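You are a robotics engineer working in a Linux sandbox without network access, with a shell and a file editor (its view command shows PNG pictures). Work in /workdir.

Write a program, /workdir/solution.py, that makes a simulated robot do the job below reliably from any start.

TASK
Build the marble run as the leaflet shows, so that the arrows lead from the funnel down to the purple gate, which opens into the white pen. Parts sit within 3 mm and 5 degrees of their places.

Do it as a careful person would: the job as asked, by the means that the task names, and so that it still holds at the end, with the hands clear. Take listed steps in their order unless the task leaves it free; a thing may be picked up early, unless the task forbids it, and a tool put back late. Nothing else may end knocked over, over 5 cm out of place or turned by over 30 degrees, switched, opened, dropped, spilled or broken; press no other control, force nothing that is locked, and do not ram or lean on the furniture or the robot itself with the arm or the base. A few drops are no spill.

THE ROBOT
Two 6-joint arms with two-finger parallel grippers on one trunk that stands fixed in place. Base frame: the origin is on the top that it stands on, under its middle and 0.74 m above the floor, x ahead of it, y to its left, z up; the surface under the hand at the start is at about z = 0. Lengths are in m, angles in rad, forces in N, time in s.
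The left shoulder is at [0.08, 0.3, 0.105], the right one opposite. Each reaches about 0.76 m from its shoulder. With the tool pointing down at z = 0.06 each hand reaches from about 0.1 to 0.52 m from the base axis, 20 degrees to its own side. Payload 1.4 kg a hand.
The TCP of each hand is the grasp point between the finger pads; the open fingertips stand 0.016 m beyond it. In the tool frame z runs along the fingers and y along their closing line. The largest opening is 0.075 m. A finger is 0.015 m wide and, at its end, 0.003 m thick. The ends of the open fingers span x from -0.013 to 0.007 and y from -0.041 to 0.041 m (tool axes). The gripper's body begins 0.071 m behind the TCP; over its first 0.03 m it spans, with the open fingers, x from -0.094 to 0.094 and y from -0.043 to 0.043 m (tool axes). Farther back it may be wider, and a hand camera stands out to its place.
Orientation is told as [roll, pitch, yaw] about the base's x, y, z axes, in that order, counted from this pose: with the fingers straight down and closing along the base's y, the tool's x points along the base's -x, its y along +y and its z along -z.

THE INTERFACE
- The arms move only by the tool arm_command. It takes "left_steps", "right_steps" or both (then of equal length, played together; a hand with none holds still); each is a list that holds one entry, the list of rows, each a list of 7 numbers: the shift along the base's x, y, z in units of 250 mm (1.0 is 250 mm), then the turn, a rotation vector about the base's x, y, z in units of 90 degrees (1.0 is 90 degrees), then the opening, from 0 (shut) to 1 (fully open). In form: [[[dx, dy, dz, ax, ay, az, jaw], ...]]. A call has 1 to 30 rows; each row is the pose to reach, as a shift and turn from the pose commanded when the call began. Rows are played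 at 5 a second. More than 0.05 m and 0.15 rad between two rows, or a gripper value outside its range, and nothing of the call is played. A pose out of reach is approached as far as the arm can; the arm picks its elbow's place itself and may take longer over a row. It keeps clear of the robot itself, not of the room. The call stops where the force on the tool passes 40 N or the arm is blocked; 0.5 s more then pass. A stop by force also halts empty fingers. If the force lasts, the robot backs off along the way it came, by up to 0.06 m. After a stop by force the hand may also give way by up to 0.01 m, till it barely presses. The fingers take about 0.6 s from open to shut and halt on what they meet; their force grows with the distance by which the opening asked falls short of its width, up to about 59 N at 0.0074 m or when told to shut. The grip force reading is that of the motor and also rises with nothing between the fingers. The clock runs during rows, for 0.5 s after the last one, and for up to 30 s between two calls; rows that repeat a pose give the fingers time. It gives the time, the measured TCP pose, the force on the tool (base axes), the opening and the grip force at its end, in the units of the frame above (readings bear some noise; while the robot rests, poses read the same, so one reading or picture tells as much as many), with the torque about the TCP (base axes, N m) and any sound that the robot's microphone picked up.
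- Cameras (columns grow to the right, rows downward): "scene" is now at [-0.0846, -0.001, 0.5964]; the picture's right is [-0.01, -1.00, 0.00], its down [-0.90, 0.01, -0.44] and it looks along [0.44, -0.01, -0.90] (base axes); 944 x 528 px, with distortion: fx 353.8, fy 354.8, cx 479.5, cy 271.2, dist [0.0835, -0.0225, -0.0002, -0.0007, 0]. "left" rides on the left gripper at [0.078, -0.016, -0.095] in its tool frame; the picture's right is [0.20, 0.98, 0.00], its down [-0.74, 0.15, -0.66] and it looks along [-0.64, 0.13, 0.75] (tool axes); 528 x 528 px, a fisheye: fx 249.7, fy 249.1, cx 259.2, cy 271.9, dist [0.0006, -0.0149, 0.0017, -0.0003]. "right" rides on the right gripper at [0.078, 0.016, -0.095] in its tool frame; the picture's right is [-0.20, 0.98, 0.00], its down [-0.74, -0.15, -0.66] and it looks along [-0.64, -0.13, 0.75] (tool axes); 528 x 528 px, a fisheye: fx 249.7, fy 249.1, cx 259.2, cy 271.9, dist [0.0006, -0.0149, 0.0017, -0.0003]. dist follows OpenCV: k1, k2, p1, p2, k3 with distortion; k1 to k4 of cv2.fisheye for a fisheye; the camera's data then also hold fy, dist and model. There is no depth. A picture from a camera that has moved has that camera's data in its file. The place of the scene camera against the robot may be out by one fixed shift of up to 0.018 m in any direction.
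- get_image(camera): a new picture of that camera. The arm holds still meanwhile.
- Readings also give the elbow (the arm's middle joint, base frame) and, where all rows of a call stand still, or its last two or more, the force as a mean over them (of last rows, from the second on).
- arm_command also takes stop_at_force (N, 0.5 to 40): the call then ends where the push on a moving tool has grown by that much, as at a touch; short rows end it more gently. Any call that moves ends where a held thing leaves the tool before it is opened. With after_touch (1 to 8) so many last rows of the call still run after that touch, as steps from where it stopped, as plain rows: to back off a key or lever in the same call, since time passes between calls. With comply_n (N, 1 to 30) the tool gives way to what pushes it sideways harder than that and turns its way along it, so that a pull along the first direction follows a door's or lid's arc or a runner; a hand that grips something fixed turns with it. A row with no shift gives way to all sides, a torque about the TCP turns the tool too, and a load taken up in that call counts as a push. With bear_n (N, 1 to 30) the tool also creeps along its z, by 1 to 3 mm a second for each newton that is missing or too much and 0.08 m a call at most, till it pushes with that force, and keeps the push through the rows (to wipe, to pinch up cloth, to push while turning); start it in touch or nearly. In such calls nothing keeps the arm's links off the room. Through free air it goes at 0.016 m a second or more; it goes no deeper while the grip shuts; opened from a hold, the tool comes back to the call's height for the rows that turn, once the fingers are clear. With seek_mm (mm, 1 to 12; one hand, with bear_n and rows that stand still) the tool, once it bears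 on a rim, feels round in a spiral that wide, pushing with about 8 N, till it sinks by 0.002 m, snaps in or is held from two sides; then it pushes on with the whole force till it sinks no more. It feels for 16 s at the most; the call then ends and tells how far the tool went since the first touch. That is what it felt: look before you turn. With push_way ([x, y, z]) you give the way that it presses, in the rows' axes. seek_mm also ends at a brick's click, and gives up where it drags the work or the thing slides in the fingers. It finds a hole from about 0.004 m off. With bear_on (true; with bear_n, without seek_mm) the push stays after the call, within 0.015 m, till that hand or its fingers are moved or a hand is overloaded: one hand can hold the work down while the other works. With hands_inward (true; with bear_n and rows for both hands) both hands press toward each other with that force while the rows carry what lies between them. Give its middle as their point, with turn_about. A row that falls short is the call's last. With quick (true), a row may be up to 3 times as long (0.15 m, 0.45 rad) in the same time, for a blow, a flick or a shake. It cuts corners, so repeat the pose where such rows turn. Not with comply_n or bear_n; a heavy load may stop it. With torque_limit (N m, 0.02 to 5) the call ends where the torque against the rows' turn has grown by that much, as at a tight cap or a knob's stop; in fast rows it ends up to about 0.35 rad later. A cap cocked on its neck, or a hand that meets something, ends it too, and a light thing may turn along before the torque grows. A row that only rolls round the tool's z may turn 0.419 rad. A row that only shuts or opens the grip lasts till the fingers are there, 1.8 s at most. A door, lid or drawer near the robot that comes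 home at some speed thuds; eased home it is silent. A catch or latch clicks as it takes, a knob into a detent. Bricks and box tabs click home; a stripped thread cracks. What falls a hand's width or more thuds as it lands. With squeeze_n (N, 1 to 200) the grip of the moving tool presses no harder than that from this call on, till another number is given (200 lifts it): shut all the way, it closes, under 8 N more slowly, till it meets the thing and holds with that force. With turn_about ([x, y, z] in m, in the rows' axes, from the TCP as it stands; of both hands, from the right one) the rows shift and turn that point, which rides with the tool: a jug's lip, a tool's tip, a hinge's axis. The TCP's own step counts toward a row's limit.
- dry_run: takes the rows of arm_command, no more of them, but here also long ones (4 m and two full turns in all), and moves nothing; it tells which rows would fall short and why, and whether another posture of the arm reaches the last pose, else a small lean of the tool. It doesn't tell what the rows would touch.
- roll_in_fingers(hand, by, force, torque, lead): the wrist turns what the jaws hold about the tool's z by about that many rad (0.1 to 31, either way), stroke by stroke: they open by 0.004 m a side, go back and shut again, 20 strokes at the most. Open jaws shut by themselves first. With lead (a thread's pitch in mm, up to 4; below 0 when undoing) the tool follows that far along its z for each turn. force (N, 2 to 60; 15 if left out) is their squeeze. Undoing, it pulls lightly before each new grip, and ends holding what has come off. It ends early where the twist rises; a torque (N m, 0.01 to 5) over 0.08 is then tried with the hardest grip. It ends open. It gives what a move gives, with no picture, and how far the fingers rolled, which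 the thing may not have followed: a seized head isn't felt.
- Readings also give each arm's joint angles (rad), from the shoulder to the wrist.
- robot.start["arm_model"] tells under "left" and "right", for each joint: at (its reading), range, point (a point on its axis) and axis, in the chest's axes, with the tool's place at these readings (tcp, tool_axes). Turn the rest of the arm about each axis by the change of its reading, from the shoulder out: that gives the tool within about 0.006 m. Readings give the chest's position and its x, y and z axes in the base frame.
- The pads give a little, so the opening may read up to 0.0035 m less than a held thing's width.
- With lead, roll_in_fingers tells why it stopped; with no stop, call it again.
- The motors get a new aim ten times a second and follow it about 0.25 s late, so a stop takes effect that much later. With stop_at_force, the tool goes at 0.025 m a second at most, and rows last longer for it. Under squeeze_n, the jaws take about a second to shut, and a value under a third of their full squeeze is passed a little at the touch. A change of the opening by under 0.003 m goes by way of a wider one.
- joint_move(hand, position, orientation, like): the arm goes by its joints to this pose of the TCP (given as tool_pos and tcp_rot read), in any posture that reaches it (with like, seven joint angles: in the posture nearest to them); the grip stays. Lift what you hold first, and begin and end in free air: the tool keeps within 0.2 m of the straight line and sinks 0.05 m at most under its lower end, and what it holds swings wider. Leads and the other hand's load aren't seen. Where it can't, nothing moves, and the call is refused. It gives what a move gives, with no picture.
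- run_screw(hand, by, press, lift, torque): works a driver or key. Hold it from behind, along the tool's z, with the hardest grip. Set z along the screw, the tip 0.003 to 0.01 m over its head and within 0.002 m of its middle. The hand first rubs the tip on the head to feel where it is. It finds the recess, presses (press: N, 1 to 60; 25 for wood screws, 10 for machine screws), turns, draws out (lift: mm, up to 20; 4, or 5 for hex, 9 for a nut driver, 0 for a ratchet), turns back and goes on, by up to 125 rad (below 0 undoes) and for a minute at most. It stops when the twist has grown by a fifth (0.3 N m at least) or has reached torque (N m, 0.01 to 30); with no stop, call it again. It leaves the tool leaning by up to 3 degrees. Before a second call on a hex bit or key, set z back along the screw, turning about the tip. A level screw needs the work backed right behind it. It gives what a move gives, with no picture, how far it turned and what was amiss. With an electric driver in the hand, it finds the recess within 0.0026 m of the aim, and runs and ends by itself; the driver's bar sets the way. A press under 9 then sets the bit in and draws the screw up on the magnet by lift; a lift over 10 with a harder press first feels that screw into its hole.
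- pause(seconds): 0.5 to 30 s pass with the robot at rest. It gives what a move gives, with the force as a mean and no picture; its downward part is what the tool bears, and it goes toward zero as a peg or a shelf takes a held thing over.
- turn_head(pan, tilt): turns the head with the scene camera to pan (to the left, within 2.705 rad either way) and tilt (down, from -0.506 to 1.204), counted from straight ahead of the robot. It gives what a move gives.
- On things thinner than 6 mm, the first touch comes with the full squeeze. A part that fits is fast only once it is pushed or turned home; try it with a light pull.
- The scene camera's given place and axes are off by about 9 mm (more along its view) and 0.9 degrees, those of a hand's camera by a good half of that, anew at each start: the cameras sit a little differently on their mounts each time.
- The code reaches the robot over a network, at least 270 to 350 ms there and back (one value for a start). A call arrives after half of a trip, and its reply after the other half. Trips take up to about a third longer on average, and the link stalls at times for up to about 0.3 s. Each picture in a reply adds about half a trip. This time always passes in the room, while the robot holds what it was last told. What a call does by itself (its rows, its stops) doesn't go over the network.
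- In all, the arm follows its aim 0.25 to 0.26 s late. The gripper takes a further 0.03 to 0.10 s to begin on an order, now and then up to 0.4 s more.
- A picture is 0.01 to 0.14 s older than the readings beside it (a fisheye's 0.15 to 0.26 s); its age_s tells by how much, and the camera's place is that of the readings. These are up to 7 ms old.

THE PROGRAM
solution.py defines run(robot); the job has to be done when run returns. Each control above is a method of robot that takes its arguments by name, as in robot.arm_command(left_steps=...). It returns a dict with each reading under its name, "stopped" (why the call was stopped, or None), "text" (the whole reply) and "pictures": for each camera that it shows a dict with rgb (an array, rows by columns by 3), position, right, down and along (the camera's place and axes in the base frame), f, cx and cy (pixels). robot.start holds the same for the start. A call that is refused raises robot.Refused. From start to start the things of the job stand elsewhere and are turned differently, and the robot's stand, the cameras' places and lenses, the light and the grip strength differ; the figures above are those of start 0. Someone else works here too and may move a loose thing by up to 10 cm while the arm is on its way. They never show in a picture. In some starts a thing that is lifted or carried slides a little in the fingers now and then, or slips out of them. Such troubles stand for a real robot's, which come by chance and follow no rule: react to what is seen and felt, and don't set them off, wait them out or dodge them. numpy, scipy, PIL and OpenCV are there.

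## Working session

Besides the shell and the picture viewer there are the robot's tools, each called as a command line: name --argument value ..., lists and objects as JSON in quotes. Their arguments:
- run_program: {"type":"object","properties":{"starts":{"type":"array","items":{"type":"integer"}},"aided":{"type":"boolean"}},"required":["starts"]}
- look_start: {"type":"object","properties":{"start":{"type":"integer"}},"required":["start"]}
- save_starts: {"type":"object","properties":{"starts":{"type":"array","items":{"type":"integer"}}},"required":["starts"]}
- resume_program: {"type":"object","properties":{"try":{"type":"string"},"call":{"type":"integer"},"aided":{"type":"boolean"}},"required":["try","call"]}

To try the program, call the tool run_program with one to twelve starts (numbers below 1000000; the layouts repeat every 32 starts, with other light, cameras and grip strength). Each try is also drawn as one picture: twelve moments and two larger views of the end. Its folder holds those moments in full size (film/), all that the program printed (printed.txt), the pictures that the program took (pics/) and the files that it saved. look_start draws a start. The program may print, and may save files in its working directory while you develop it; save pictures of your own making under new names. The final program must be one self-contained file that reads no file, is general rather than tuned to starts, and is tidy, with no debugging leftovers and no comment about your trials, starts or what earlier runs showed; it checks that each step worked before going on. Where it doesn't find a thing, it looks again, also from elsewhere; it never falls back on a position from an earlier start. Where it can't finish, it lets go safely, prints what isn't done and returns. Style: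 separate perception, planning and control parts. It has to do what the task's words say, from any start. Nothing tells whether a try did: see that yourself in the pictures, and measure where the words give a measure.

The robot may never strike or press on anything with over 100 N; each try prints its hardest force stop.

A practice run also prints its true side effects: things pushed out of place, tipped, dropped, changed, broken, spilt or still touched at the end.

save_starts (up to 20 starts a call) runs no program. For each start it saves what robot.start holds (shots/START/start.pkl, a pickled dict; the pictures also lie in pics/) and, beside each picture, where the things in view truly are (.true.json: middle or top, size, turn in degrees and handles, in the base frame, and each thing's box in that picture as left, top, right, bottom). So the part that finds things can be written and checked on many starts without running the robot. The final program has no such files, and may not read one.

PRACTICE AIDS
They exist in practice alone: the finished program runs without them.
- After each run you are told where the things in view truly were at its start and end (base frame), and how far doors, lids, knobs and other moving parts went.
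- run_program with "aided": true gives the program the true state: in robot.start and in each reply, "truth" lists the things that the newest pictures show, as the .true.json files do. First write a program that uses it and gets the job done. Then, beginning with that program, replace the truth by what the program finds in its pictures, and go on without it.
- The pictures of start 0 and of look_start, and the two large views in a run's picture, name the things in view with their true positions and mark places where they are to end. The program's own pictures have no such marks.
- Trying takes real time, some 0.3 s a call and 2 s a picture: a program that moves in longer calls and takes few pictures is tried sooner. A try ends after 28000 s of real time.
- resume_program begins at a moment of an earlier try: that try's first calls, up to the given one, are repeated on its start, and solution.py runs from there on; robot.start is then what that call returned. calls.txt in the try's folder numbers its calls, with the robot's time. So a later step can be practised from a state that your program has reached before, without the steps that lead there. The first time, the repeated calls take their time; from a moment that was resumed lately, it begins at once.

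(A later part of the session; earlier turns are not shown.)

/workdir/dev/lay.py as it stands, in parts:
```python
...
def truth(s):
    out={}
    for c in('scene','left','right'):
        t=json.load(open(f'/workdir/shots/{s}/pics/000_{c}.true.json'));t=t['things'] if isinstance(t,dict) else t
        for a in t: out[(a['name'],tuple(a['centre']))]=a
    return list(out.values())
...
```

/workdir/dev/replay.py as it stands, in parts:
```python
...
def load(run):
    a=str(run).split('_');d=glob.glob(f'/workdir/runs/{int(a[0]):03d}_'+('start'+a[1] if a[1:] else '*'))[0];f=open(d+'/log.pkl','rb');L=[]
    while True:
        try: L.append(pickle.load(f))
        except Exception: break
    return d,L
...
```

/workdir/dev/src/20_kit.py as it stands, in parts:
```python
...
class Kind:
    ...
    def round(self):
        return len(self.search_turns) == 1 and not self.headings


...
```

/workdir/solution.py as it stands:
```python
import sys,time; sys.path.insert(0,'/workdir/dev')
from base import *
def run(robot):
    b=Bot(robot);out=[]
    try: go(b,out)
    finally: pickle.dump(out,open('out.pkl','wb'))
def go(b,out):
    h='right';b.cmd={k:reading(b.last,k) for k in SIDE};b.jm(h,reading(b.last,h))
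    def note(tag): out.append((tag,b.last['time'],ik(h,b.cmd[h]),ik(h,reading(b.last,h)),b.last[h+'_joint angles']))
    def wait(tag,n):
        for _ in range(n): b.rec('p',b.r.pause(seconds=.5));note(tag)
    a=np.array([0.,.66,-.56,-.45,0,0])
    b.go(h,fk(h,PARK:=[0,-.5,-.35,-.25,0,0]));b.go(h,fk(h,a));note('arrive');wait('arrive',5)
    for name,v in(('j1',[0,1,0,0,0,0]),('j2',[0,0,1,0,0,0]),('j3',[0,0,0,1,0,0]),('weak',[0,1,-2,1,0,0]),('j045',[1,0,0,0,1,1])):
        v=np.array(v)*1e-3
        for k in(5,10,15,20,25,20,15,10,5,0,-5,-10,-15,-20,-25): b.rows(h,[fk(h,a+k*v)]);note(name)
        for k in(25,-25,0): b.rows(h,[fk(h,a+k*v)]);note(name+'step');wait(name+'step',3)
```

```bash
cd /workdir/dev; cat lib.py; python3 - <<'E'
from lib import *
for t in truth(5): print({k:(np.round(v,4).tolist() if not isinstance(v,str) else v) for k,v in t.items() if k not in('box',)})
E
cat base.py | head -80
```

```text
import sys,json,pickle,time,glob,os;sys.path.insert(0,'/workdir/dev')
os.environ.setdefault('OPENBLAS_NUM_THREADS','1')
for _f in sorted(glob.glob('/workdir/dev/src/*.py')): exec(compile(open(_f).read(),_f,'exec'))
np.set_printoptions(precision=2,suppress=True,linewidth=170)
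from lay import truth
NAMES={'marble run board':BOARD,'marble run leaflet':LEAFLET,'purple gate':PARTS['gate'],'tower tube':PARTS['tube'],'tower roof':PARTS['roof'],'marble funnel':PARTS['funnel'],**{k:v for k,v in PARTS.items() if 'chute' in k}}
def truth_pose(t):
    T=upright(t['centre'][0],t['centre'][1],t['foot_top_z'][0],t['yaw']*DEG)
    if 'leaflet' in t['name']: return T@upright(0,-.0965)
    return T@upright(-.0035,0) if t['name']=='purple gate' else T
def draw(world,sight,scale=2,things=None):
    pic=sight.picture;bodies=world.bodies(sight.camera);B=outline(pic,bodies,range(len(bodies)-pic.fisheye));X=B.seen_from([b[1] for b in bodies]);px=pic.project(X)
    im=cv2.resize(np.clip(pic.rgb[...,::-1]*170,0,255).astype(np.uint8),None,fx=scale,fy=scale,interpolation=cv2.INTER_CUBIC)
    if len(B):
      off,q=find_edges(pic,B,px,np.full(len(B),3.))
      for p,o,w in zip(px,off,q): cv2.circle(im,tuple(((p+.5)*scale*16-8).astype(int).tolist()),int(5*scale),(0,255,0) if w>.25 and abs(o)<1.5 else (255,0,255),-1,cv2.LINE_AA,4)
    return np.ascontiguousarray(im[::-1,::-1]) if pic.fisheye else im
{'name': 'marble run board', 'centre': [0.213, -0.057, 0.016], 'size': [0.23, 0.195, 0.032], 'yaw': -180.0, 'tilt': 0, 'foot_top_z': [0.0, 0.032]}
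{'name': 'purple gate', 'centre': [0.434, -0.206, 0.025], 'size': [0.051, 0.044, 0.049], 'yaw': 86.0, 'tilt': 0, 'foot_top_z': [0.0, 0.049]}
{'name': 'blue chute', 'centre': [0.326, -0.263, 0.025], 'size': [0.179, 0.044, 0.049], 'yaw': 84.0, 'tilt': 0, 'foot_top_z': [0.0, 0.049]}
{'name': 'green chute', 'centre': [0.422, 0.132, 0.025], 'size': [0.179, 0.044, 0.049], 'yaw': 89.0, 'tilt': 0, 'foot_top_z': [0.0, 0.049]}
{'name': 'yellow chute', 'centre': [0.422, -0.071, 0.025], 'size': [0.179, 0.044, 0.049], 'yaw': -107.0, 'tilt': 0, 'foot_top_z': [0.0, 0.049]}
{'name': 'red chute', 'centre': [0.429, 0.281, 0.025], 'size': [0.179, 0.044, 0.049], 'yaw': 167.0, 'tilt': 0, 'foot_top_z': [0.0, 0.049]}
{'name': 'tower tube', 'centre': [0.27, 0.218, 0.025], 'size': [0.044, 0.044, 0.049], 'yaw': 17.0, 'tilt': 0, 'foot_top_z': [0.0, 0.049]}
{'name': 'tower tube', 'centre': [0.095, 0.163, 0.025], 'size': [0.044, 0.044, 0.049], 'yaw': 107.0, 'tilt': 0, 'foot_top_z': [0.0, 0.049]}
{'name': 'tower tube', 'centre': [0.343, 0.18, 0.025], 'size': [0.044, 0.044, 0.049], 'yaw': 69.0, 'tilt': 0, 'foot_top_z': [0.0, 0.049]}
{'name': 'tower tube', 'centre': [0.262, 0.307, 0.025], 'size': [0.044, 0.044, 0.049], 'yaw': 128.0, 'tilt': 0, 'foot_top_z': [0.0, 0.049]}
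{'name': 'tower tube', 'centre': [0.22, -0.265, 0.025], 'size': [0.044, 0.044, 0.049], 'yaw': 52.0, 'tilt': 0, 'foot_top_z': [0.0, 0.049]}
{'name': 'tower tube', 'centre': [0.219, -0.384, 0.025], 'size': [0.044, 0.044, 0.049], 'yaw': -11.0, 'tilt': 0, 'foot_top_z': [0.0, 0.049]}
{'name': 'marble funnel', 'centre': [0.415, -0.48, 0.021], 'size': [0.059, 0.059, 0.042], 'yaw': -118.0, 'tilt': 0, 'foot_top_z': [0.0, 0.042]}
{'name': 'tower roof', 'centre': [0.345, 0.492, 0.021], 'size': [0.044, 0.044, 0.042], 'yaw': 137.0, 'tilt': 0, 'foot_top_z': [0.0, 0.042]}
{'name': 'tower roof', 'centre': [0.442, -0.332, 0.021], 'size': [0.044, 0.044, 0.042], 'yaw': 97.0, 'tilt': 0, 'foot_top_z': [0.0, 0.042]}
{'name': 'marble', 'centre': [0.629, -0.38, 0.012], 'size': [0.014, 0.014, 0.014], 'yaw': -90.0, 'tilt': 0, 'foot_top_z': [0.005, 0.019]}
import numpy as np, pickle
from scipy.spatial.transform import Rotation as Ro
SIDE={'left':1.,'right':-1.}
FLIP=np.diag([-1.,1.,-1.])
def Rx(a): c,s=np.cos(a),np.sin(a); return np.array([[1,0,0],[0,c,-s],[0,s,c]])
def Ry(a): c,s=np.cos(a),np.sin(a); return np.array([[c,0,s],[0,1,0],[-s,0,c]])
def Rz(a): c,s=np.cos(a),np.sin(a); return np.array([[c,-s,0],[s,c,0],[0,0,1]])
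def T_(R,p):
    T=np.eye(4);T[:3,:3]=R;T[:3,3]=p;return T
def canon(h,q):
    s=SIDE[h]; return np.array([-s*q[0],q[1],q[3]-np.pi/2,q[4]-np.pi/2,s*(q[5]-np.pi/2),s*q[6]])
def fk(h,a):
    R=Rz(a[0]);p=np.array([.06,.3*SIDE[h],.105])+R@[.02,0,0]
    R=R@Ry(a[1]);p=p+R@[0,0,.264]
    R=R@Ry(a[2]);p=p+R@[.245,0,.06]
    R=R@Ry(a[3]);p=p+R@[0,0,-.074]
    R=R@Rx(a[4])@Rz(a[5]);p=p+R@[-.044,0,-.1663]
    return T_(R,p)
def ik(h,T):
    G=T[:3,:3];W=T[:3,3]+G@[.044,0,.1663]-[.06,.3*SIDE[h],.105]
    a0=np.arctan2(W[1],W[0]);M=Rz(-a0)@G
    a4=-np.arcsin(M[1,2]);phi=np.arctan2(M[0,2],M[2,2]);a5=np.arctan2(M[1,0],M[1,1])
    x=np.hypot(W[0],W[1])-.02+.074*np.sin(phi);z=W[2]+.074*np.cos(phi)
    l1=.264;l2=np.hypot(.245,.06);d2=x*x+z*z
    c=(d2-l1*l1-l2*l2)/(2*l1*l2)
    if abs(c)>1: return None
    e=np.arccos(c);a1=np.arctan2(x,z)-np.arctan2(l2*np.sin(e),l1+l2*c);a2=e-np.arctan2(.245,.06)
    return np.array([a0,a1,a2,phi-a1-a2,a4,a5])
LO=np.array([-2.58,-1.535,.035-np.pi/2,-1.535-np.pi/2,-1.535,-2.059]);HI=np.array([2.58,2.059,3.054-np.pi/2,1.535-np.pi/2,1.535,2.059])
def ok(a): return a is not None and (a>LO).all() and (a<HI).all()
def reading(r,h): return T_(Ro.from_euler('xyz',r[h+'_tcp_rot']).as_matrix(),r[h+'_tool_pos'])
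def pose(p,yaw=0,tilt=0,side=0): return T_(Rz(yaw)@Ry(-tilt)@Rx(side),p)
def radial(h,p): return np.arctan2(p[1]-.3*SIDE[h],p[0]-.06)
class Bot:
    def __init__(s,robot):
        s.r=robot;s.last=robot.start;s.log=[];s.cmd={};s.jaw={'left':1.,'right':1.}
    def rec(s,kind,r,**k):
        if 'time' in r: s.last=r
        d={a:b for a,b in r.items() if a!='pictures'}
        s.log.append(dict(kind=kind,r=d,cmd={h:T.copy() for h,T in s.cmd.items()},jaw=dict(s.jaw),**k))
        return r
    def jm(s,h,T):
        r=s.r.joint_move(hand=h,position=T[:3,3].tolist(),orientation=Ro.from_matrix(T[:3,:3]).as_euler('xyz').tolist())
        s.cmd[h]=T.copy();return s.rec('jm',r,h=h)
    def rows(s,h,Ts,jaw=None,**k):
        C=s.cmd[h]
        if jaw is not None: s.jaw[h]=jaw
        rows=[list((T[:3,3]-C[:3,3])/.25)+list(Ro.from_matrix(T[:3,:3]@C[:3,:3].T).as_rotvec()/(np.pi/2))+[s.jaw[h]] for T in Ts]
        r=s.r.arm_command(**{h+'_steps':[[[float(x) for x in w] for w in rows]]},**k)
        s.cmd[h]=Ts[-1].copy()
        if r['stopped'] or 'out of reach' in r['text']: print('!!',r['stopped'],[l for l in r['text'].split('\n') if 'reach' in l])
        return s.rec('rows',r,h=h,Ts=Ts,k=k)
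    def line(s,h,T,jaw=None,step=.04,hold=0,**k):
        C=s.cmd[h];rv=Ro.from_matrix(T[:3,:3]@C[:3,:3].T).as_rotvec();d=T[:3,3]-C[:3,3]
        n=int(max(1,np.ceil(np.linalg.norm(d)/step),np.ceil(np.linalg.norm(rv)/.13)))
        Ts=[T_(Ro.from_rotvec(rv*i/n).as_matrix()@C[:3,:3],C[:3,3]+d*i/n) for i in range(1,n+1)]+[T]*hold
        for i in range(0,len(Ts),30): r=s.rows(h,Ts[i:i+30],jaw,**k)
        return r
    def go(s,h,T,jaw=None,**k):
        a=ik(h,s.cmd[h]);b=ik(h,T)
        if not ok(b): print('not reachable',T[:3,3],b);return None
        n=1
        while True:
            Ts=[fk(h,a+(b-a)*i/n) for i in range(n+1)]
            if all(np.linalg.norm(A[:3,3]-B[:3,3])<.048 and Ro.from_matrix(A[:3,:3]@B[:3,:3].T).magnitude()<.145 for A,B in zip(Ts,Ts[1:])): break
            n+=1
        Ts=Ts[1:]
        for i in range(0,len(Ts),30): r=s.rows(h,Ts[i:i+30],jaw,**k)
        return r
    def img(s,c,tag=''):
        r=s.r.get_image(camera=c);s.rec('img',r,cam=c,pic=r['pictures'][c],tag=tag,read={k:v for k,v in s.last.items() if k!='pictures'});return r['pictures'][c]
    def save(s): pickle.dump(s.log,open('log.pkl','wb'))
```

```bash
cd /workdir/dev; python3 - <<'E'
from replay import *
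d,L=load('10_5')
tr=[o['truth'] for n,k,o in L if o.get('truth')]
for t in tr[-1]: print(t)
print(L[-3][2].get('text','')[:1500])
E
```

```text
{'name': 'marble run board', 'centre': [0.213, -0.057, 0.016], 'size': [0.23, 0.195, 0.032], 'yaw': -180.0, 'tilt': 0, 'foot_top_z': [0.0, 0.032]}
{'name': 'purple gate', 'centre': [0.219, 0.002, 0.046], 'size': [0.051, 0.044, 0.049], 'yaw': -180.0, 'tilt': 0, 'foot_top_z': [0.021, 0.07]}
{'name': 'blue chute', 'centre': [0.189, -0.056, 0.084], 'size': [0.179, 0.044, 0.049], 'yaw': 60.0, 'tilt': 0, 'foot_top_z': [0.059, 0.108]}
{'name': 'green chute', 'centre': [0.421, 0.132, 0.069], 'size': [0.179, 0.044, 0.049], 'yaw': 89.0, 'tilt': 2, 'foot_top_z': [0.043, 0.095]}
{'name': 'yellow chute', 'centre': [0.422, -0.071, 0.025], 'size': [0.179, 0.044, 0.049], 'yaw': -107.0, 'tilt': 0, 'foot_top_z': [0.0, 0.049]}
{'name': 'red chute', 'centre': [0.429, 0.281, 0.025], 'size': [0.179, 0.044, 0.049], 'yaw': 167.0, 'tilt': 0, 'foot_top_z': [0.0, 0.049]}
{'name': 'tower tube', 'centre': [0.223, 0.003, 0.122], 'size': [0.044, 0.044, 0.049], 'yaw': -42.0, 'tilt': 0, 'foot_top_z': [0.097, 0.146]}
{'name': 'tower tube', 'centre': [0.095, 0.163, 0.025], 'size': [0.044, 0.044, 0.049], 'yaw': 107.0, 'tilt': 0, 'foot_top_z': [0.0, 0.049]}
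{'name': 'tower tube', 'centre': [0.291, -0.115, 0.084], 'size': [0.044, 0.044, 0.049], 'yaw': 24.0, 'tilt': 0, 'foot_top_z': [0.059, 0.108]}
{'name': 'tower tube', 'centre': [0.262, 0.307, 0.025], 'size': [0.044, 0.044, 0.049], 'yaw': 128.0, 'tilt': 0, 'foot_top_z': [0.0, 0.049]}
{'name': 'tower tube', 'centre': [0.291, -0.114, 0.046], 'size': [0.044, 0.044, 0.049], 'yaw': 99.0, 'tilt': 0, 'foot_top_z': [0.021, 0.07]}
{'name': 'tower tube', 'centre': [0.156, -0.115, 0.046], 'size': [0.044, 0.044, 0.049], 'yaw': 94.0, 'tilt': 0, 'foot_top_z': [0.021, 0.07]}
{'name': 'marble funnel', 'centre': [0.415, -0.48, 0.021], 'size': [0.059, 0.059, 0.042], 'yaw': -118.0, 'tilt': 0, 'foot_top_z': [0.0, 0.042]}
{'name': 'tower roof', 'centre': [0.345, 0.492, 0.021], 'size': [0.044, 0.044, 0.042], 'yaw': 137.0, 'tilt': 0, 'foot_top_z': [0.0, 0.042]}
{'name': 'tower roof', 'centre': [0.442, -0.332, 0.021], 'size': [0.044, 0.044, 0.042], 'yaw': 97.0, 'tilt': 0, 'foot_top_z': [0.0, 0.042]}
{'name': 'marble run leaflet', 'centre': [0.624, -0.03, 0.133], 'size': [0.42, 0.193, 0.265], 'yaw': -90.0, 'tilt': 0, 'foot_top_z': [0.0, 0.265]}
time: 447.1
left_tool_pos: [0.4226, 0.1358, 0.0241]
left_tcp_rot: [-0.064, -0.533, -1.567]
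left_force: [-2.1, 0.8, 0.0]
left_mean force: [-2.17, 0.85, -0.39]
left_ft_torque: [-0.01, -0.05, -0.01]
left_grip_width: 0.027
left_grasp_force: 55.0
left_joint angles: [0.305, 0.483, 0.0, 1.632, 0.918, 1.045, -1.25]
left_elbow: [0.1941, 0.2581, 0.3385]
right_tool_pos: [0.2627, -0.3035, 0.4146]
right_tcp_rot: [-0.021, -1.11, 0.014]
right_force: [0.3, -0.1, -0.7]
right_mean force: [-0.05, -0.26, -0.02]
right_ft_torque: [0.0, -0.03, 0.01]
right_grip_width: 0.0585
right_grasp_force: 0.1
right_joint angles: [-0.023, -0.504, 0.0, 1.216, 1.319, 1.559, -0.016]
right_elbow: [-0.0474, -0.2957, 0.3363]
left joints allow a turn about the tool's z of: [0.698, -3.491]
chest position: [-0.0, 0.0, 0.1049]
chest axes: [[1.0, 0.0, 0.0], [0.0, 1.0, 0.0], [0.0, 0.0, 1.0]]
head pan, tilt: [0.0, 1.002]
```

```bash
cd /workdir; ls start0 start0/pics runs/010_start5 | head -40; cat start0/pics/000_scene.json | head -c 1500
```

```text
runs/010_start5:
calls.txt
film
film.png
log.pkl
pics
printed.txt
solution.py

start0:
pics

start0/pics:
000_left.json
000_left.png
000_right.json
000_right.png
000_scene.json
000_scene.png
{"position": [-0.0846, -0.001, 0.5964], "right": [-0.0143, -0.9999, 0.0], "down": [-0.8986, 0.0128, -0.4385], "along": [0.4385, -0.0063, -0.8987], "f": 353.8, "cx": 479.5, "cy": 271.2, "fy": 354.8, "dist": [0.0835, -0.0225, -0.0002, -0.0007, 0], "model": "radial", "age_s": 0.105}
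```

View /workdir/start0/pics/000_scene.png

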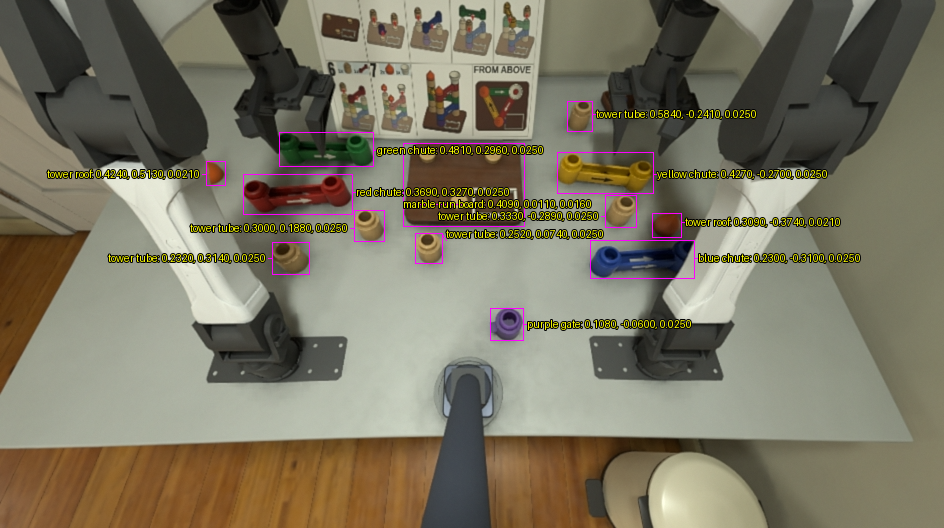

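```bash
cd /workdir; sed -n '/^def run/,$p' runs/011_start0/solution.py | head -60; cat dev/t4.py
```

```text
def run(robot):
    b=Bot(robot);out=[]
    try: go(b,out)
    finally: pickle.dump(out,open('out.pkl','wb'))
def go(b,out):
    h='right';b.cmd={k:reading(b.last,k) for k in SIDE};b.jm(h,reading(b.last,h))
    def note(tag): out.append((tag,b.last['time'],ik(h,b.cmd[h]),ik(h,reading(b.last,h)),b.last[h+'_joint angles']))
    def wait(tag,n):
        for _ in range(n): b.rec('p',b.r.pause(seconds=.5));note(tag)
    a=np.array([0.,.66,-.56,-.45,0,0])
    b.go(h,fk(h,PARK:=[0,-.5,-.35,-.25,0,0]));b.go(h,fk(h,a));note('arrive');wait('arrive',5)
    for name,v in(('j1',[0,1,0,0,0,0]),('j2',[0,0,1,0,0,0]),('j3',[0,0,0,1,0,0]),('weak',[0,1,-2,1,0,0]),('j045',[1,0,0,0,1,1])):
        v=np.array(v)*1e-3
        for k in(5,10,15,20,25,20,15,10,5,0,-5,-10,-15,-20,-25): b.rows(h,[fk(h,a+k*v)]);note(name)
        for k in(25,-25,0): b.rows(h,[fk(h,a+k*v)]);note(name+'step');wait(name+'step',3)
from t3 import *
T=track(sys.argv[1]);np.set_printoptions(precision=0,linewidth=200,formatter={'float':lambda x:'%4.0f'%x})
for t in T:
  if int(sys.argv[2])<=t['i']<=int(sys.argv[3]):
    h=t['h'];o=t['o'];L=link_poses(t['q']);F=np.array(o[h+'_force']);M=np.array(o[h+'_ft_torque'])
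    lagF=-(joint_twists(L).T@np.r_[F,M+np.cross(L[-1,:3,3],F)])/STIFFNESS;lag=t['A'][-1]-t['q']
    hid=lagF-lag;c=pose_step(link_poses(t['A'][-1])[-1],link_poses(t['A'][-1]+hid)[-1])
    print(t['i'],'dQ',(t['q']-t['q0'])*1e3,'lagF',lagF*1e3,'hid',hid*1e3,'cart',np.round(c[:3]*1e3,1).tolist(),np.round(c[3:]*1e3).tolist())
print(np.round(t['q'],2).tolist())
```

```bash
cd /workdir/dev; python3 - <<'E'
import pickle,numpy as np
np.set_printoptions(linewidth=200,formatter={'float':lambda x:'%5.1f'%x})
o=pickle.load(open('/workdir/runs/011_start0/out.pkl','rb'));a=np.array([0.,.66,-.56,-.45,0,0])
last=None
for tag,t,A,q,j in o:
    if last is not None and tag==last[0] and np.abs(A-last[1]).max()<1e-6 and np.abs(q-last[2]).max()<2.5e-3: continue
    print(tag.ljust(8),'aim',(A-a)*1e3,'q',(q-a)*1e3);last=tag,A,q
E
python3 t4.py 10_0 28 48
```

```text
arrive   aim [  0.0   0.0  -0.0   0.0  -0.0   0.0] q [ -1.6 -15.8  20.5  -3.7   3.9  -0.4]
j1       aim [  0.0   5.0   0.0  -0.0  -0.0   0.0] q [ -1.8 -15.6  19.7  -5.1   3.6  -1.1]
j1       aim [  0.0  10.0   0.0  -0.0  -0.0   0.0] q [ -2.5  -9.4  16.3  -2.9   2.8  -0.4]
j1       aim [  0.0  15.0   0.0  -0.0  -0.0   0.0] q [ -1.4  -4.9  15.5  -2.6   2.5  -1.5]
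j1       aim [  0.0  20.0  -0.0   0.0  -0.0   0.0] q [ -2.1  -0.1  17.3  -4.2   2.4  -1.8]
j1       aim [  0.0  25.0   0.0  -0.0  -0.0   0.0] q [ -2.2   9.5  16.9  -4.4   3.4  -1.7]
j1       aim [  0.0  20.0  -0.0   0.0  -0.0   0.0] q [ -1.2  10.8   7.7  -0.5   3.7  -0.8]
j1       aim [  0.0  15.0   0.0  -0.0  -0.0   0.0] q [ -2.9  10.4   3.1   1.4   4.0  -0.1]
j1       aim [  0.0  10.0   0.0  -0.0  -0.0   0.0] q [ -4.9   9.9  -3.7   4.8   3.0  -0.1]
j1       aim [  0.0   5.0   0.0  -0.0  -0.0   0.0] q [ -1.6  11.0  -5.0   1.0   2.2  -2.2]
j1       aim [  0.0  -0.0   0.0  -0.0  -0.0   0.0] q [ -2.1  10.4  -3.5   0.2   2.3  -1.8]
j1       aim [  0.0  -5.0   0.0  -0.0  -0.0   0.0] q [ -1.5  10.5  -4.6   1.1   2.8  -0.5]
j1       aim [  0.0 -10.0  -0.0   0.0  -0.0   0.0] q [ -0.5   7.7  -1.3  -3.4   3.5  -1.4]
j1       aim [  0.0 -15.0   0.0   0.0  -0.0   0.0] q [ -1.8   6.9  -0.4  -0.5   2.3  -2.0]
j1       aim [  0.0 -20.0   0.0  -0.0  -0.0   0.0] q [ -1.2  -0.8  -0.7  -1.5   3.7  -0.8]
j1       aim [  0.0 -25.0   0.0  -0.0  -0.0   0.0] q [  0.0  -4.6  -3.1   1.7   1.3  -1.9]
j1step   aim [  0.0  25.0   0.0  -0.0  -0.0   0.0] q [ -3.0   6.7   0.7  -1.4   3.0  -0.0]
j1step   aim [  0.0  25.0   0.0  -0.0  -0.0   0.0] q [ -3.1  10.4  -0.1  -0.3   2.7  -0.8]
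j1step   aim [  0.0 -25.0   0.0  -0.0  -0.0   0.0] q [ -1.5  -7.4   1.5   1.9   1.5  -1.4]
j1step   aim [  0.0  -0.0   0.0  -0.0  -0.0   0.0] q [ -3.3  -9.4  16.4  -8.0   3.8  -0.7]
j2       aim [  0.0  -0.0   5.0  -0.0  -0.0   0.0] q [ -3.1 -10.6  19.2  -9.5   4.0   0.1]
j2       aim [  0.0  -0.0  10.0  -0.0  -0.0   0.0] q [ -2.1  -9.7  15.7  -1.9   2.7  -0.8]
j2       aim [  0.0  -0.0  15.0  -0.0  -0.0   0.0] q [ -1.0  -7.9  14.0  -0.1   2.7  -0.9]
j2       aim [  0.0   0.0  20.0  -0.0  -0.0   0.0] q [ -0.2  -7.6  17.2  -1.6   2.4  -1.7]
j2       aim [  0.0  -0.0  25.0  -0.0  -0.0   0.0] q [ -1.8  -9.1  22.7  -2.6   3.3  -2.1]
j2       aim [  0.0   0.0  20.0  -0.0  -0.0   0.0] q [ -2.2  -9.2  23.7  -3.5   3.4  -1.7]
j2       aim [  0.0  -0.0  15.0  -0.0  -0.0   0.0] q [ -2.4  -7.2  18.1   0.2   3.5  -1.5]
j2       aim [  0.0  -0.0  10.0  -0.0  -0.0   0.0] q [ -1.4  -4.4  11.2   3.2   2.5  -1.5]
j2       aim [  0.0  -0.0   5.0  -0.0  -0.0   0.0] q [ -2.2  -5.3   7.6   1.7   3.7  -0.7]
j2       aim [  0.0  -0.0   0.0  -0.0  -0.0   0.0] q [ -0.4  -5.1  -0.5   3.6   2.4  -1.5]
j2       aim [  0.0   0.0  -5.0  -0.0  -0.0   0.0] q [ -3.9  -3.5 -12.2   7.7   3.6  -1.0]
j2       aim [  0.0  -0.0 -10.0   0.0  -0.0   0.0] q [ -1.6  -2.4 -12.4   8.8   3.9  -0.4]
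j2       aim [  0.0   0.0 -15.0   0.0  -0.0   0.0] q [ -1.8  -2.6 -12.7   2.4   3.9  -0.2]
j2       aim [  0.0  -0.0 -20.0  -0.0  -0.0   0.0] q [  0.1  -3.3 -16.8   4.0   2.3  -1.9]
j2       aim [  0.0  -0.0 -25.0  -0.0  -0.0   0.0] q [ -1.6  -3.2 -16.1  -0.6   2.5  -1.3]
j2step   aim [  0.0  -0.0  25.0  -0.0  -0.0   0.0] q [ -1.4  -3.1  23.5  -0.4   3.8  -0.6]
j2step   aim [  0.0  -0.0  25.0  -0.0  -0.0   0.0] q [ -1.4  -4.4  27.2  -2.8   3.8  -0.6]
j2step   aim [  0.0  -0.0 -25.0  -0.0  -0.0   0.0] q [ -0.5  -2.9  -6.0   0.9   3.5  -1.4]
j2step   aim [  0.0  -0.0 -25.0  -0.0  -0.0   0.0] q [ -0.7  -3.6  -9.1  -0.3   3.5  -1.2]
j2step   aim [  0.0  -0.0   0.0  -0.0  -0.0   0.0] q [ -2.1  -3.2   5.9   0.3   2.3  -1.8]
j2step   aim [  0.0  -0.0   0.0  -0.0  -0.0   0.0] q [  0.3  -3.0   4.1   3.9   2.2  -2.2]
j3       aim [  0.0  -0.0   0.0   5.0  -0.0   0.0] q [ -0.4  -5.0   7.3   0.7   2.4  -1.5]
j3       aim [  0.0  -0.0   0.0  10.0  -0.0   0.0] q [  0.6  -4.5   4.4  11.1   3.1  -2.4]
j3       aim [  0.0  -0.0   0.0  15.0  -0.0   0.0] q [ -1.4  -3.3   1.6  12.7   3.8  -0.6]
j3       aim [  0.0   0.0  -0.0  20.0  -0.0   0.0] q [ -1.4  -5.3   3.8  19.5   3.8  -0.6]
j3       aim [  0.0  -0.0   0.0  25.0  -0.0   0.0] q [ -1.4  -4.1   3.5  20.5   3.8  -0.6]
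j3       aim [  0.0   0.0  -0.0  20.0  -0.0   0.0] q [ -1.8  -3.6   3.2  20.4   4.0  -0.1]
j3       aim [  0.0  -0.0   0.0  15.0  -0.0   0.0] q [  0.4  -4.6   1.6  18.0   1.2  -2.3]
j3       aim [  0.0  -0.0   0.0  10.0  -0.0   0.0] q [ -1.0  -4.3   2.3  17.0   2.7  -0.9]
j3       aim [  0.0  -0.0   0.0   5.0  -0.0   0.0] q [ -0.8  -3.2   0.0  18.2   2.6  -1.1]
j3       aim [  0.0  -0.0   0.0  -0.0  -0.0   0.0] q [ -2.0  -3.1   0.1   4.0   3.7  -0.9]
j3       aim [  0.0  -0.0   0.0  -5.0  -0.0   0.0] q [ -1.8  -2.5  -1.4   4.8   3.9  -0.2]
j3       aim [  0.0  -0.0   0.0 -10.0  -0.0   0.0] q [ -1.5  -4.0   1.0   1.9   2.8  -0.5]
j3       aim [  0.0   0.0  -0.0 -15.0  -0.0   0.0] q [ -1.8  -2.6  -1.6 -10.8   3.9  -0.2]
j3       aim [  0.0  -0.0   0.0 -20.0  -0.0   0.0] q [ -1.8  -2.8  -0.5 -11.7   3.9  -0.2]
j3       aim [  0.0  -0.0   0.0 -25.0  -0.0   0.0] q [  0.3  -2.9   1.0 -20.1   2.2  -2.1]
j3step   aim [  0.0  -0.0   0.0  25.0  -0.0   0.0] q [ -1.6  -4.3   2.6  14.7   2.2  -2.2]
j3step   aim [  0.0  -0.0   0.0  25.0  -0.0   0.0] q [ -1.9  -2.2  -1.2  18.4   2.6  -1.1]
j3step   aim [  0.0  -0.0   0.0 -25.0  -0.0   0.0] q [ -1.6  -3.7   2.6 -19.0   3.9  -0.4]
j3step   aim [  0.0  -0.0   0.0 -25.0  -0.0   0.0] q [ -1.8  -4.3   4.9 -22.6   3.9  -0.2]
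j3step   aim [  0.0  -0.0   0.0 -25.0  -0.0   0.0] q [ -1.4  -1.7   0.7 -18.9   2.8  -0.5]
j3step   aim [  0.0  -0.0   0.0  -0.0  -0.0   0.0] q [ -1.0  -3.3   5.2 -14.9   2.6  -0.9]
j3step   aim [  0.0  -0.0   0.0  -0.0  -0.0   0.0] q [ -1.0  -1.3   2.4 -12.1   2.7  -0.9]
weak     aim [  0.0   5.0 -10.0   5.0  -0.0   0.0] q [ -2.7  -4.1   8.0 -11.9   3.9  -0.3]
weak     aim [  0.0  10.0 -20.0  10.0  -0.0   0.0] q [ -1.5  -3.4   2.5  -5.1   3.1  -2.3]
weak     aim [  0.0  15.0 -30.0  15.0  -0.0   0.0] q [ -1.4  -1.2 -11.5  -0.3   2.1  -2.5]
weak     aim [  0.0  20.0 -40.0  20.0  -0.0   0.0] q [ -1.4   6.3 -28.3   9.0   2.1  -2.5]
weak     aim [  0.0  25.0 -50.0  25.0  -0.0   0.0] q [ -1.4   7.0 -29.8   9.8   2.1  -2.5]
weak     aim [  0.0  20.0 -40.0  20.0  -0.0   0.0] q [ -1.4   4.4 -26.0   6.6   2.1  -2.5]
weak     aim [  0.0  15.0 -30.0  15.0  -0.0   0.0] q [ -1.1   4.3 -25.5   6.1   2.0  -2.7]
weak     aim [  0.0  10.0 -20.0  10.0  -0.0   0.0] q [ -1.2   5.0 -25.4   7.4   2.0  -2.7]
weak     aim [  0.0   5.0 -10.0   5.0  -0.0   0.0] q [ -2.9   3.6 -18.6   7.1   4.0  -0.1]
weak     aim [  0.0  -0.0   0.0  -0.0  -0.0   0.0] q [ -1.9   3.4  -3.0   2.6   2.6  -1.1]
weak     aim [  0.0  -5.0  10.0  -5.0  -0.0   0.0] q [ -1.8   2.2   7.3  -0.5   2.3  -2.0]
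weak     aim [  0.0 -10.0  20.0 -10.0  -0.0   0.0] q [ -0.8   2.8  11.1  -2.9   2.6  -1.1]
weak     aim [  0.0 -15.0  30.0 -15.0  -0.0   0.0] q [ -1.2   0.7  23.2  -8.9   2.1  -2.6]
weak     aim [  0.0 -20.0  40.0 -20.0  -0.0   0.0] q [ -0.4  -5.6  36.4 -13.8   2.5  -1.5]
weak     aim [  0.0 -25.0  50.0 -25.0  -0.0   0.0] q [ -1.0 -10.4  46.2 -20.8   2.7  -0.9]
weakstep aim [  0.0  25.0 -50.0  25.0  -0.0   0.0] q [ -1.4  -1.8 -22.5   4.3   2.4  -1.5]
weakstep aim [  0.0  25.0 -50.0  25.0  -0.0   0.0] q [ -1.8   2.5 -21.6   4.2   2.6  -1.1]
weakstep aim [  0.0 -25.0  50.0 -25.0  -0.0   0.0] q [ -0.1 -12.2  62.8 -28.7   3.4  -1.8]
weakstep aim [  0.0 -25.0  50.0 -25.0  -0.0   0.0] q [ -1.6  -9.4  60.0 -26.6   3.6  -1.3]
weakstep aim [  0.0  -0.0   0.0  -0.0  -0.0   0.0] q [ -1.8 -10.3  34.3 -21.0   2.3  -2.0]
weakstep aim [  0.0  -0.0   0.0  -0.0  -0.0   0.0] q [ -1.5  -9.7  30.5 -19.8   3.2  -2.3]
j045     aim [  5.0  -0.0   0.0  -0.0   5.0   5.0] q [  1.2  -9.6  16.7 -11.1   4.0   2.6]
j045     aim [ 10.0  -0.0   0.0  -0.0  10.0  10.0] q [  7.7 -10.5  18.3 -11.8   3.2   3.1]
j045     aim [ 15.0  -0.0   0.0  -0.0  15.0  15.0] q [ 11.0 -11.6  19.7 -13.1   9.8   7.5]
j045     aim [ 20.0  -0.0   0.0   0.0  20.0  20.0] q [ 15.2 -11.1  19.2 -12.0  13.7  10.1]
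j045     aim [ 25.0  -0.0   0.0  -0.0  25.0  25.0] q [ 19.8 -10.0  17.9 -11.6  21.9  16.1]
j045     aim [ 20.0  -0.0   0.0   0.0  20.0  20.0] q [ 18.4 -10.1  17.6 -11.2  20.5  17.5]
j045     aim [ 15.0  -0.0   0.0  -0.0  15.0  15.0] q [ 15.7 -10.1  16.4 -10.0  20.0  16.3]
j045     aim [ 10.0  -0.0   0.0  -0.0  10.0  10.0] q [ 13.6  -8.4  14.4  -9.8  14.7  15.4]
j045     aim [  5.0  -0.0   0.0  -0.0   5.0   5.0] q [  9.1 -10.4  17.4 -11.9  13.8  13.1]
j045     aim [  0.0  -0.0   0.0  -0.0  -0.0   0.0] q [  5.1 -10.0  17.5 -11.4   5.0   5.5]
j045     aim [ -5.0  -0.0   0.0  -0.0  -5.0  -5.0] q [ -0.5 -10.2  17.1 -11.9   0.9   2.4]
j045     aim [-10.0  -0.0   0.0  -0.0 -10.0 -10.0] q [ -4.0  -9.8  15.9 -10.1  -7.1  -5.7]
j045     aim [-15.0  -0.0   0.0  -0.0 -15.0 -15.0] q [-12.6  -9.4  15.8 -11.4  -7.2  -6.0]
j045     aim [-20.0  -0.0   0.0   0.0 -20.0 -20.0] q [-15.8  -8.6  13.6  -8.8 -14.3 -14.3]
j045     aim [-25.0  -0.0   0.0  -0.0 -25.0 -25.0] q [-21.2  -8.1  12.8  -8.4 -18.5 -17.7]
j045step aim [ 25.0  -0.0   0.0  -0.0  25.0  25.0] q [ 19.9  -8.2   0.3  -1.8  18.4  17.0]
j045step aim [ 25.0  -0.0   0.0  -0.0  25.0  25.0] q [ 21.8  -6.8  -1.9  -0.9  21.1  18.9]
j045step aim [-25.0  -0.0   0.0  -0.0 -25.0 -25.0] q [-17.3  -4.3  -5.8   3.5 -21.9 -21.3]
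j045step aim [  0.0  -0.0   0.0  -0.0  -0.0   0.0] q [ -5.7  -5.6  -3.6   1.2  -6.9  -7.8]
28 dQ [  -8   -1   -2   12    1   12] lagF [  -1   -7   -8   -8   -4    1] hid [   3    2    7  -15   -5   -3] cart [1.0, 0.2, -1.9] [-4.0, -6.0, -2.0]
29 dQ [  -0   -1   -3    2    0    0] lagF [  -0    2    2    1    1   -1] hid [   4   11   14   -4   -0   -5] cart [-4.5, 1.1, -6.4] [1.0, 21.0, -0.0]
30 dQ [  -0  -62 -176  237    0    0] lagF [  -1   -6   -6    6   -2    5] hid [   0    3    8    1   -1    3] cart [-2.4, -0.3, -3.0] [-2.0, 11.0, 2.0]
32 dQ [ 501  877 -1155  314   24   31] lagF [   2   -5   -6  -35    8    1] hid [  -6  -26   20  -51    3   -3] cart [8.3, 2.6, 8.2] [33.0, -46.0, -8.0]
34 dQ [  11   20   63  -62    9    0] lagF [   5    8    9   38   13   -4] hid [  -3    2   -4   48    6   -6] cart [-9.1, -5.9, -0.5] [-18.0, 43.0, -7.0]
35 dQ [  -2   -0   11  -12    5    2] lagF [   5   -4   -1   16   14   -4] hid [   2   20  -11   21   10   -4] cart [-4.5, 0.5, -6.9] [-7.0, 32.0, 1.0]
36 dQ [   1  -11  -31   21   -7   -3] lagF [  -1  -12   -6   11   -5    1] hid [  -1   17   -6   12   -4    1] cart [-1.0, -2.0, -6.7] [-16.0, 17.0, -1.0]
37 dQ [  -0   -7   19   -9    8    2] lagF [   7    6   20  149   18   -6] hid [   5   33    1  162   17   -6] cart [-37.8, -16.9, -16.6] [-88.0, 176.0, 3.0]
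39 dQ [  -5   -1   10   -5    0    1] lagF [  -3    4   12   89  -13    3] hid [  -1   29   -6  106  -10    3] cart [-20.5, -15.1, -13.4] [-76.0, 104.0, -1.0]
40 dQ [   3    7  -10   -7   -2   -1] lagF [  -5  -13  -22 -142  -10   -1] hid [  -5  -15  -32 -128   -7    0] cart [34.4, 16.6, 23.8] [85.0, -153.0, -7.0]
41 dQ [   2   -5   26   -4   -0    0] lagF [  -5    1   15  137  -16    1] hid [  -6   25   13  129  -12    5] cart [-27.8, -22.8, -16.1] [-99.0, 136.0, -3.0]
42 dQ [  -1    0   -1    8    2    1] lagF [  -0   -8  -16 -101   -1   -1] hid [  -3  -11  -10 -109    2    6] cart [25.2, 14.0, 12.6] [68.0, -110.0, 3.0]
44 dQ [  -2    3  -24    1   -6   -3] lagF [  -3  -14  -11  -35   -8    2] hid [  -2   12  -12  -22   -7    4] cart [7.8, 2.1, -0.9] [6.0, -23.0, -1.0]
45 dQ [  -1   -9    7   -4    2   -1] lagF [   5   -2   10  109   13   -2] hid [   7   16    8  108   10   -2] cart [-26.9, -10.8, -11.3] [-60.0, 117.0, 8.0]
46 dQ [  -1    1    3   10    3    6] lagF [   1  -12  -14  -70    6   -3] hid [   2  -22  -15  -72    3   -3] cart [17.4, 12.7, 17.3] [60.0, -91.0, 0.0]
47 dQ [   3   11   -3   -1   -2   -8] lagF [   2  -14  -23 -140    5   -2] hid [   2  -20  -24 -122    5    2] cart [28.7, 20.1, 22.9] [90.0, -139.0, 7.0]
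[0.55, 0.74, -0.54, -0.51, 0.02, 0.02]
```

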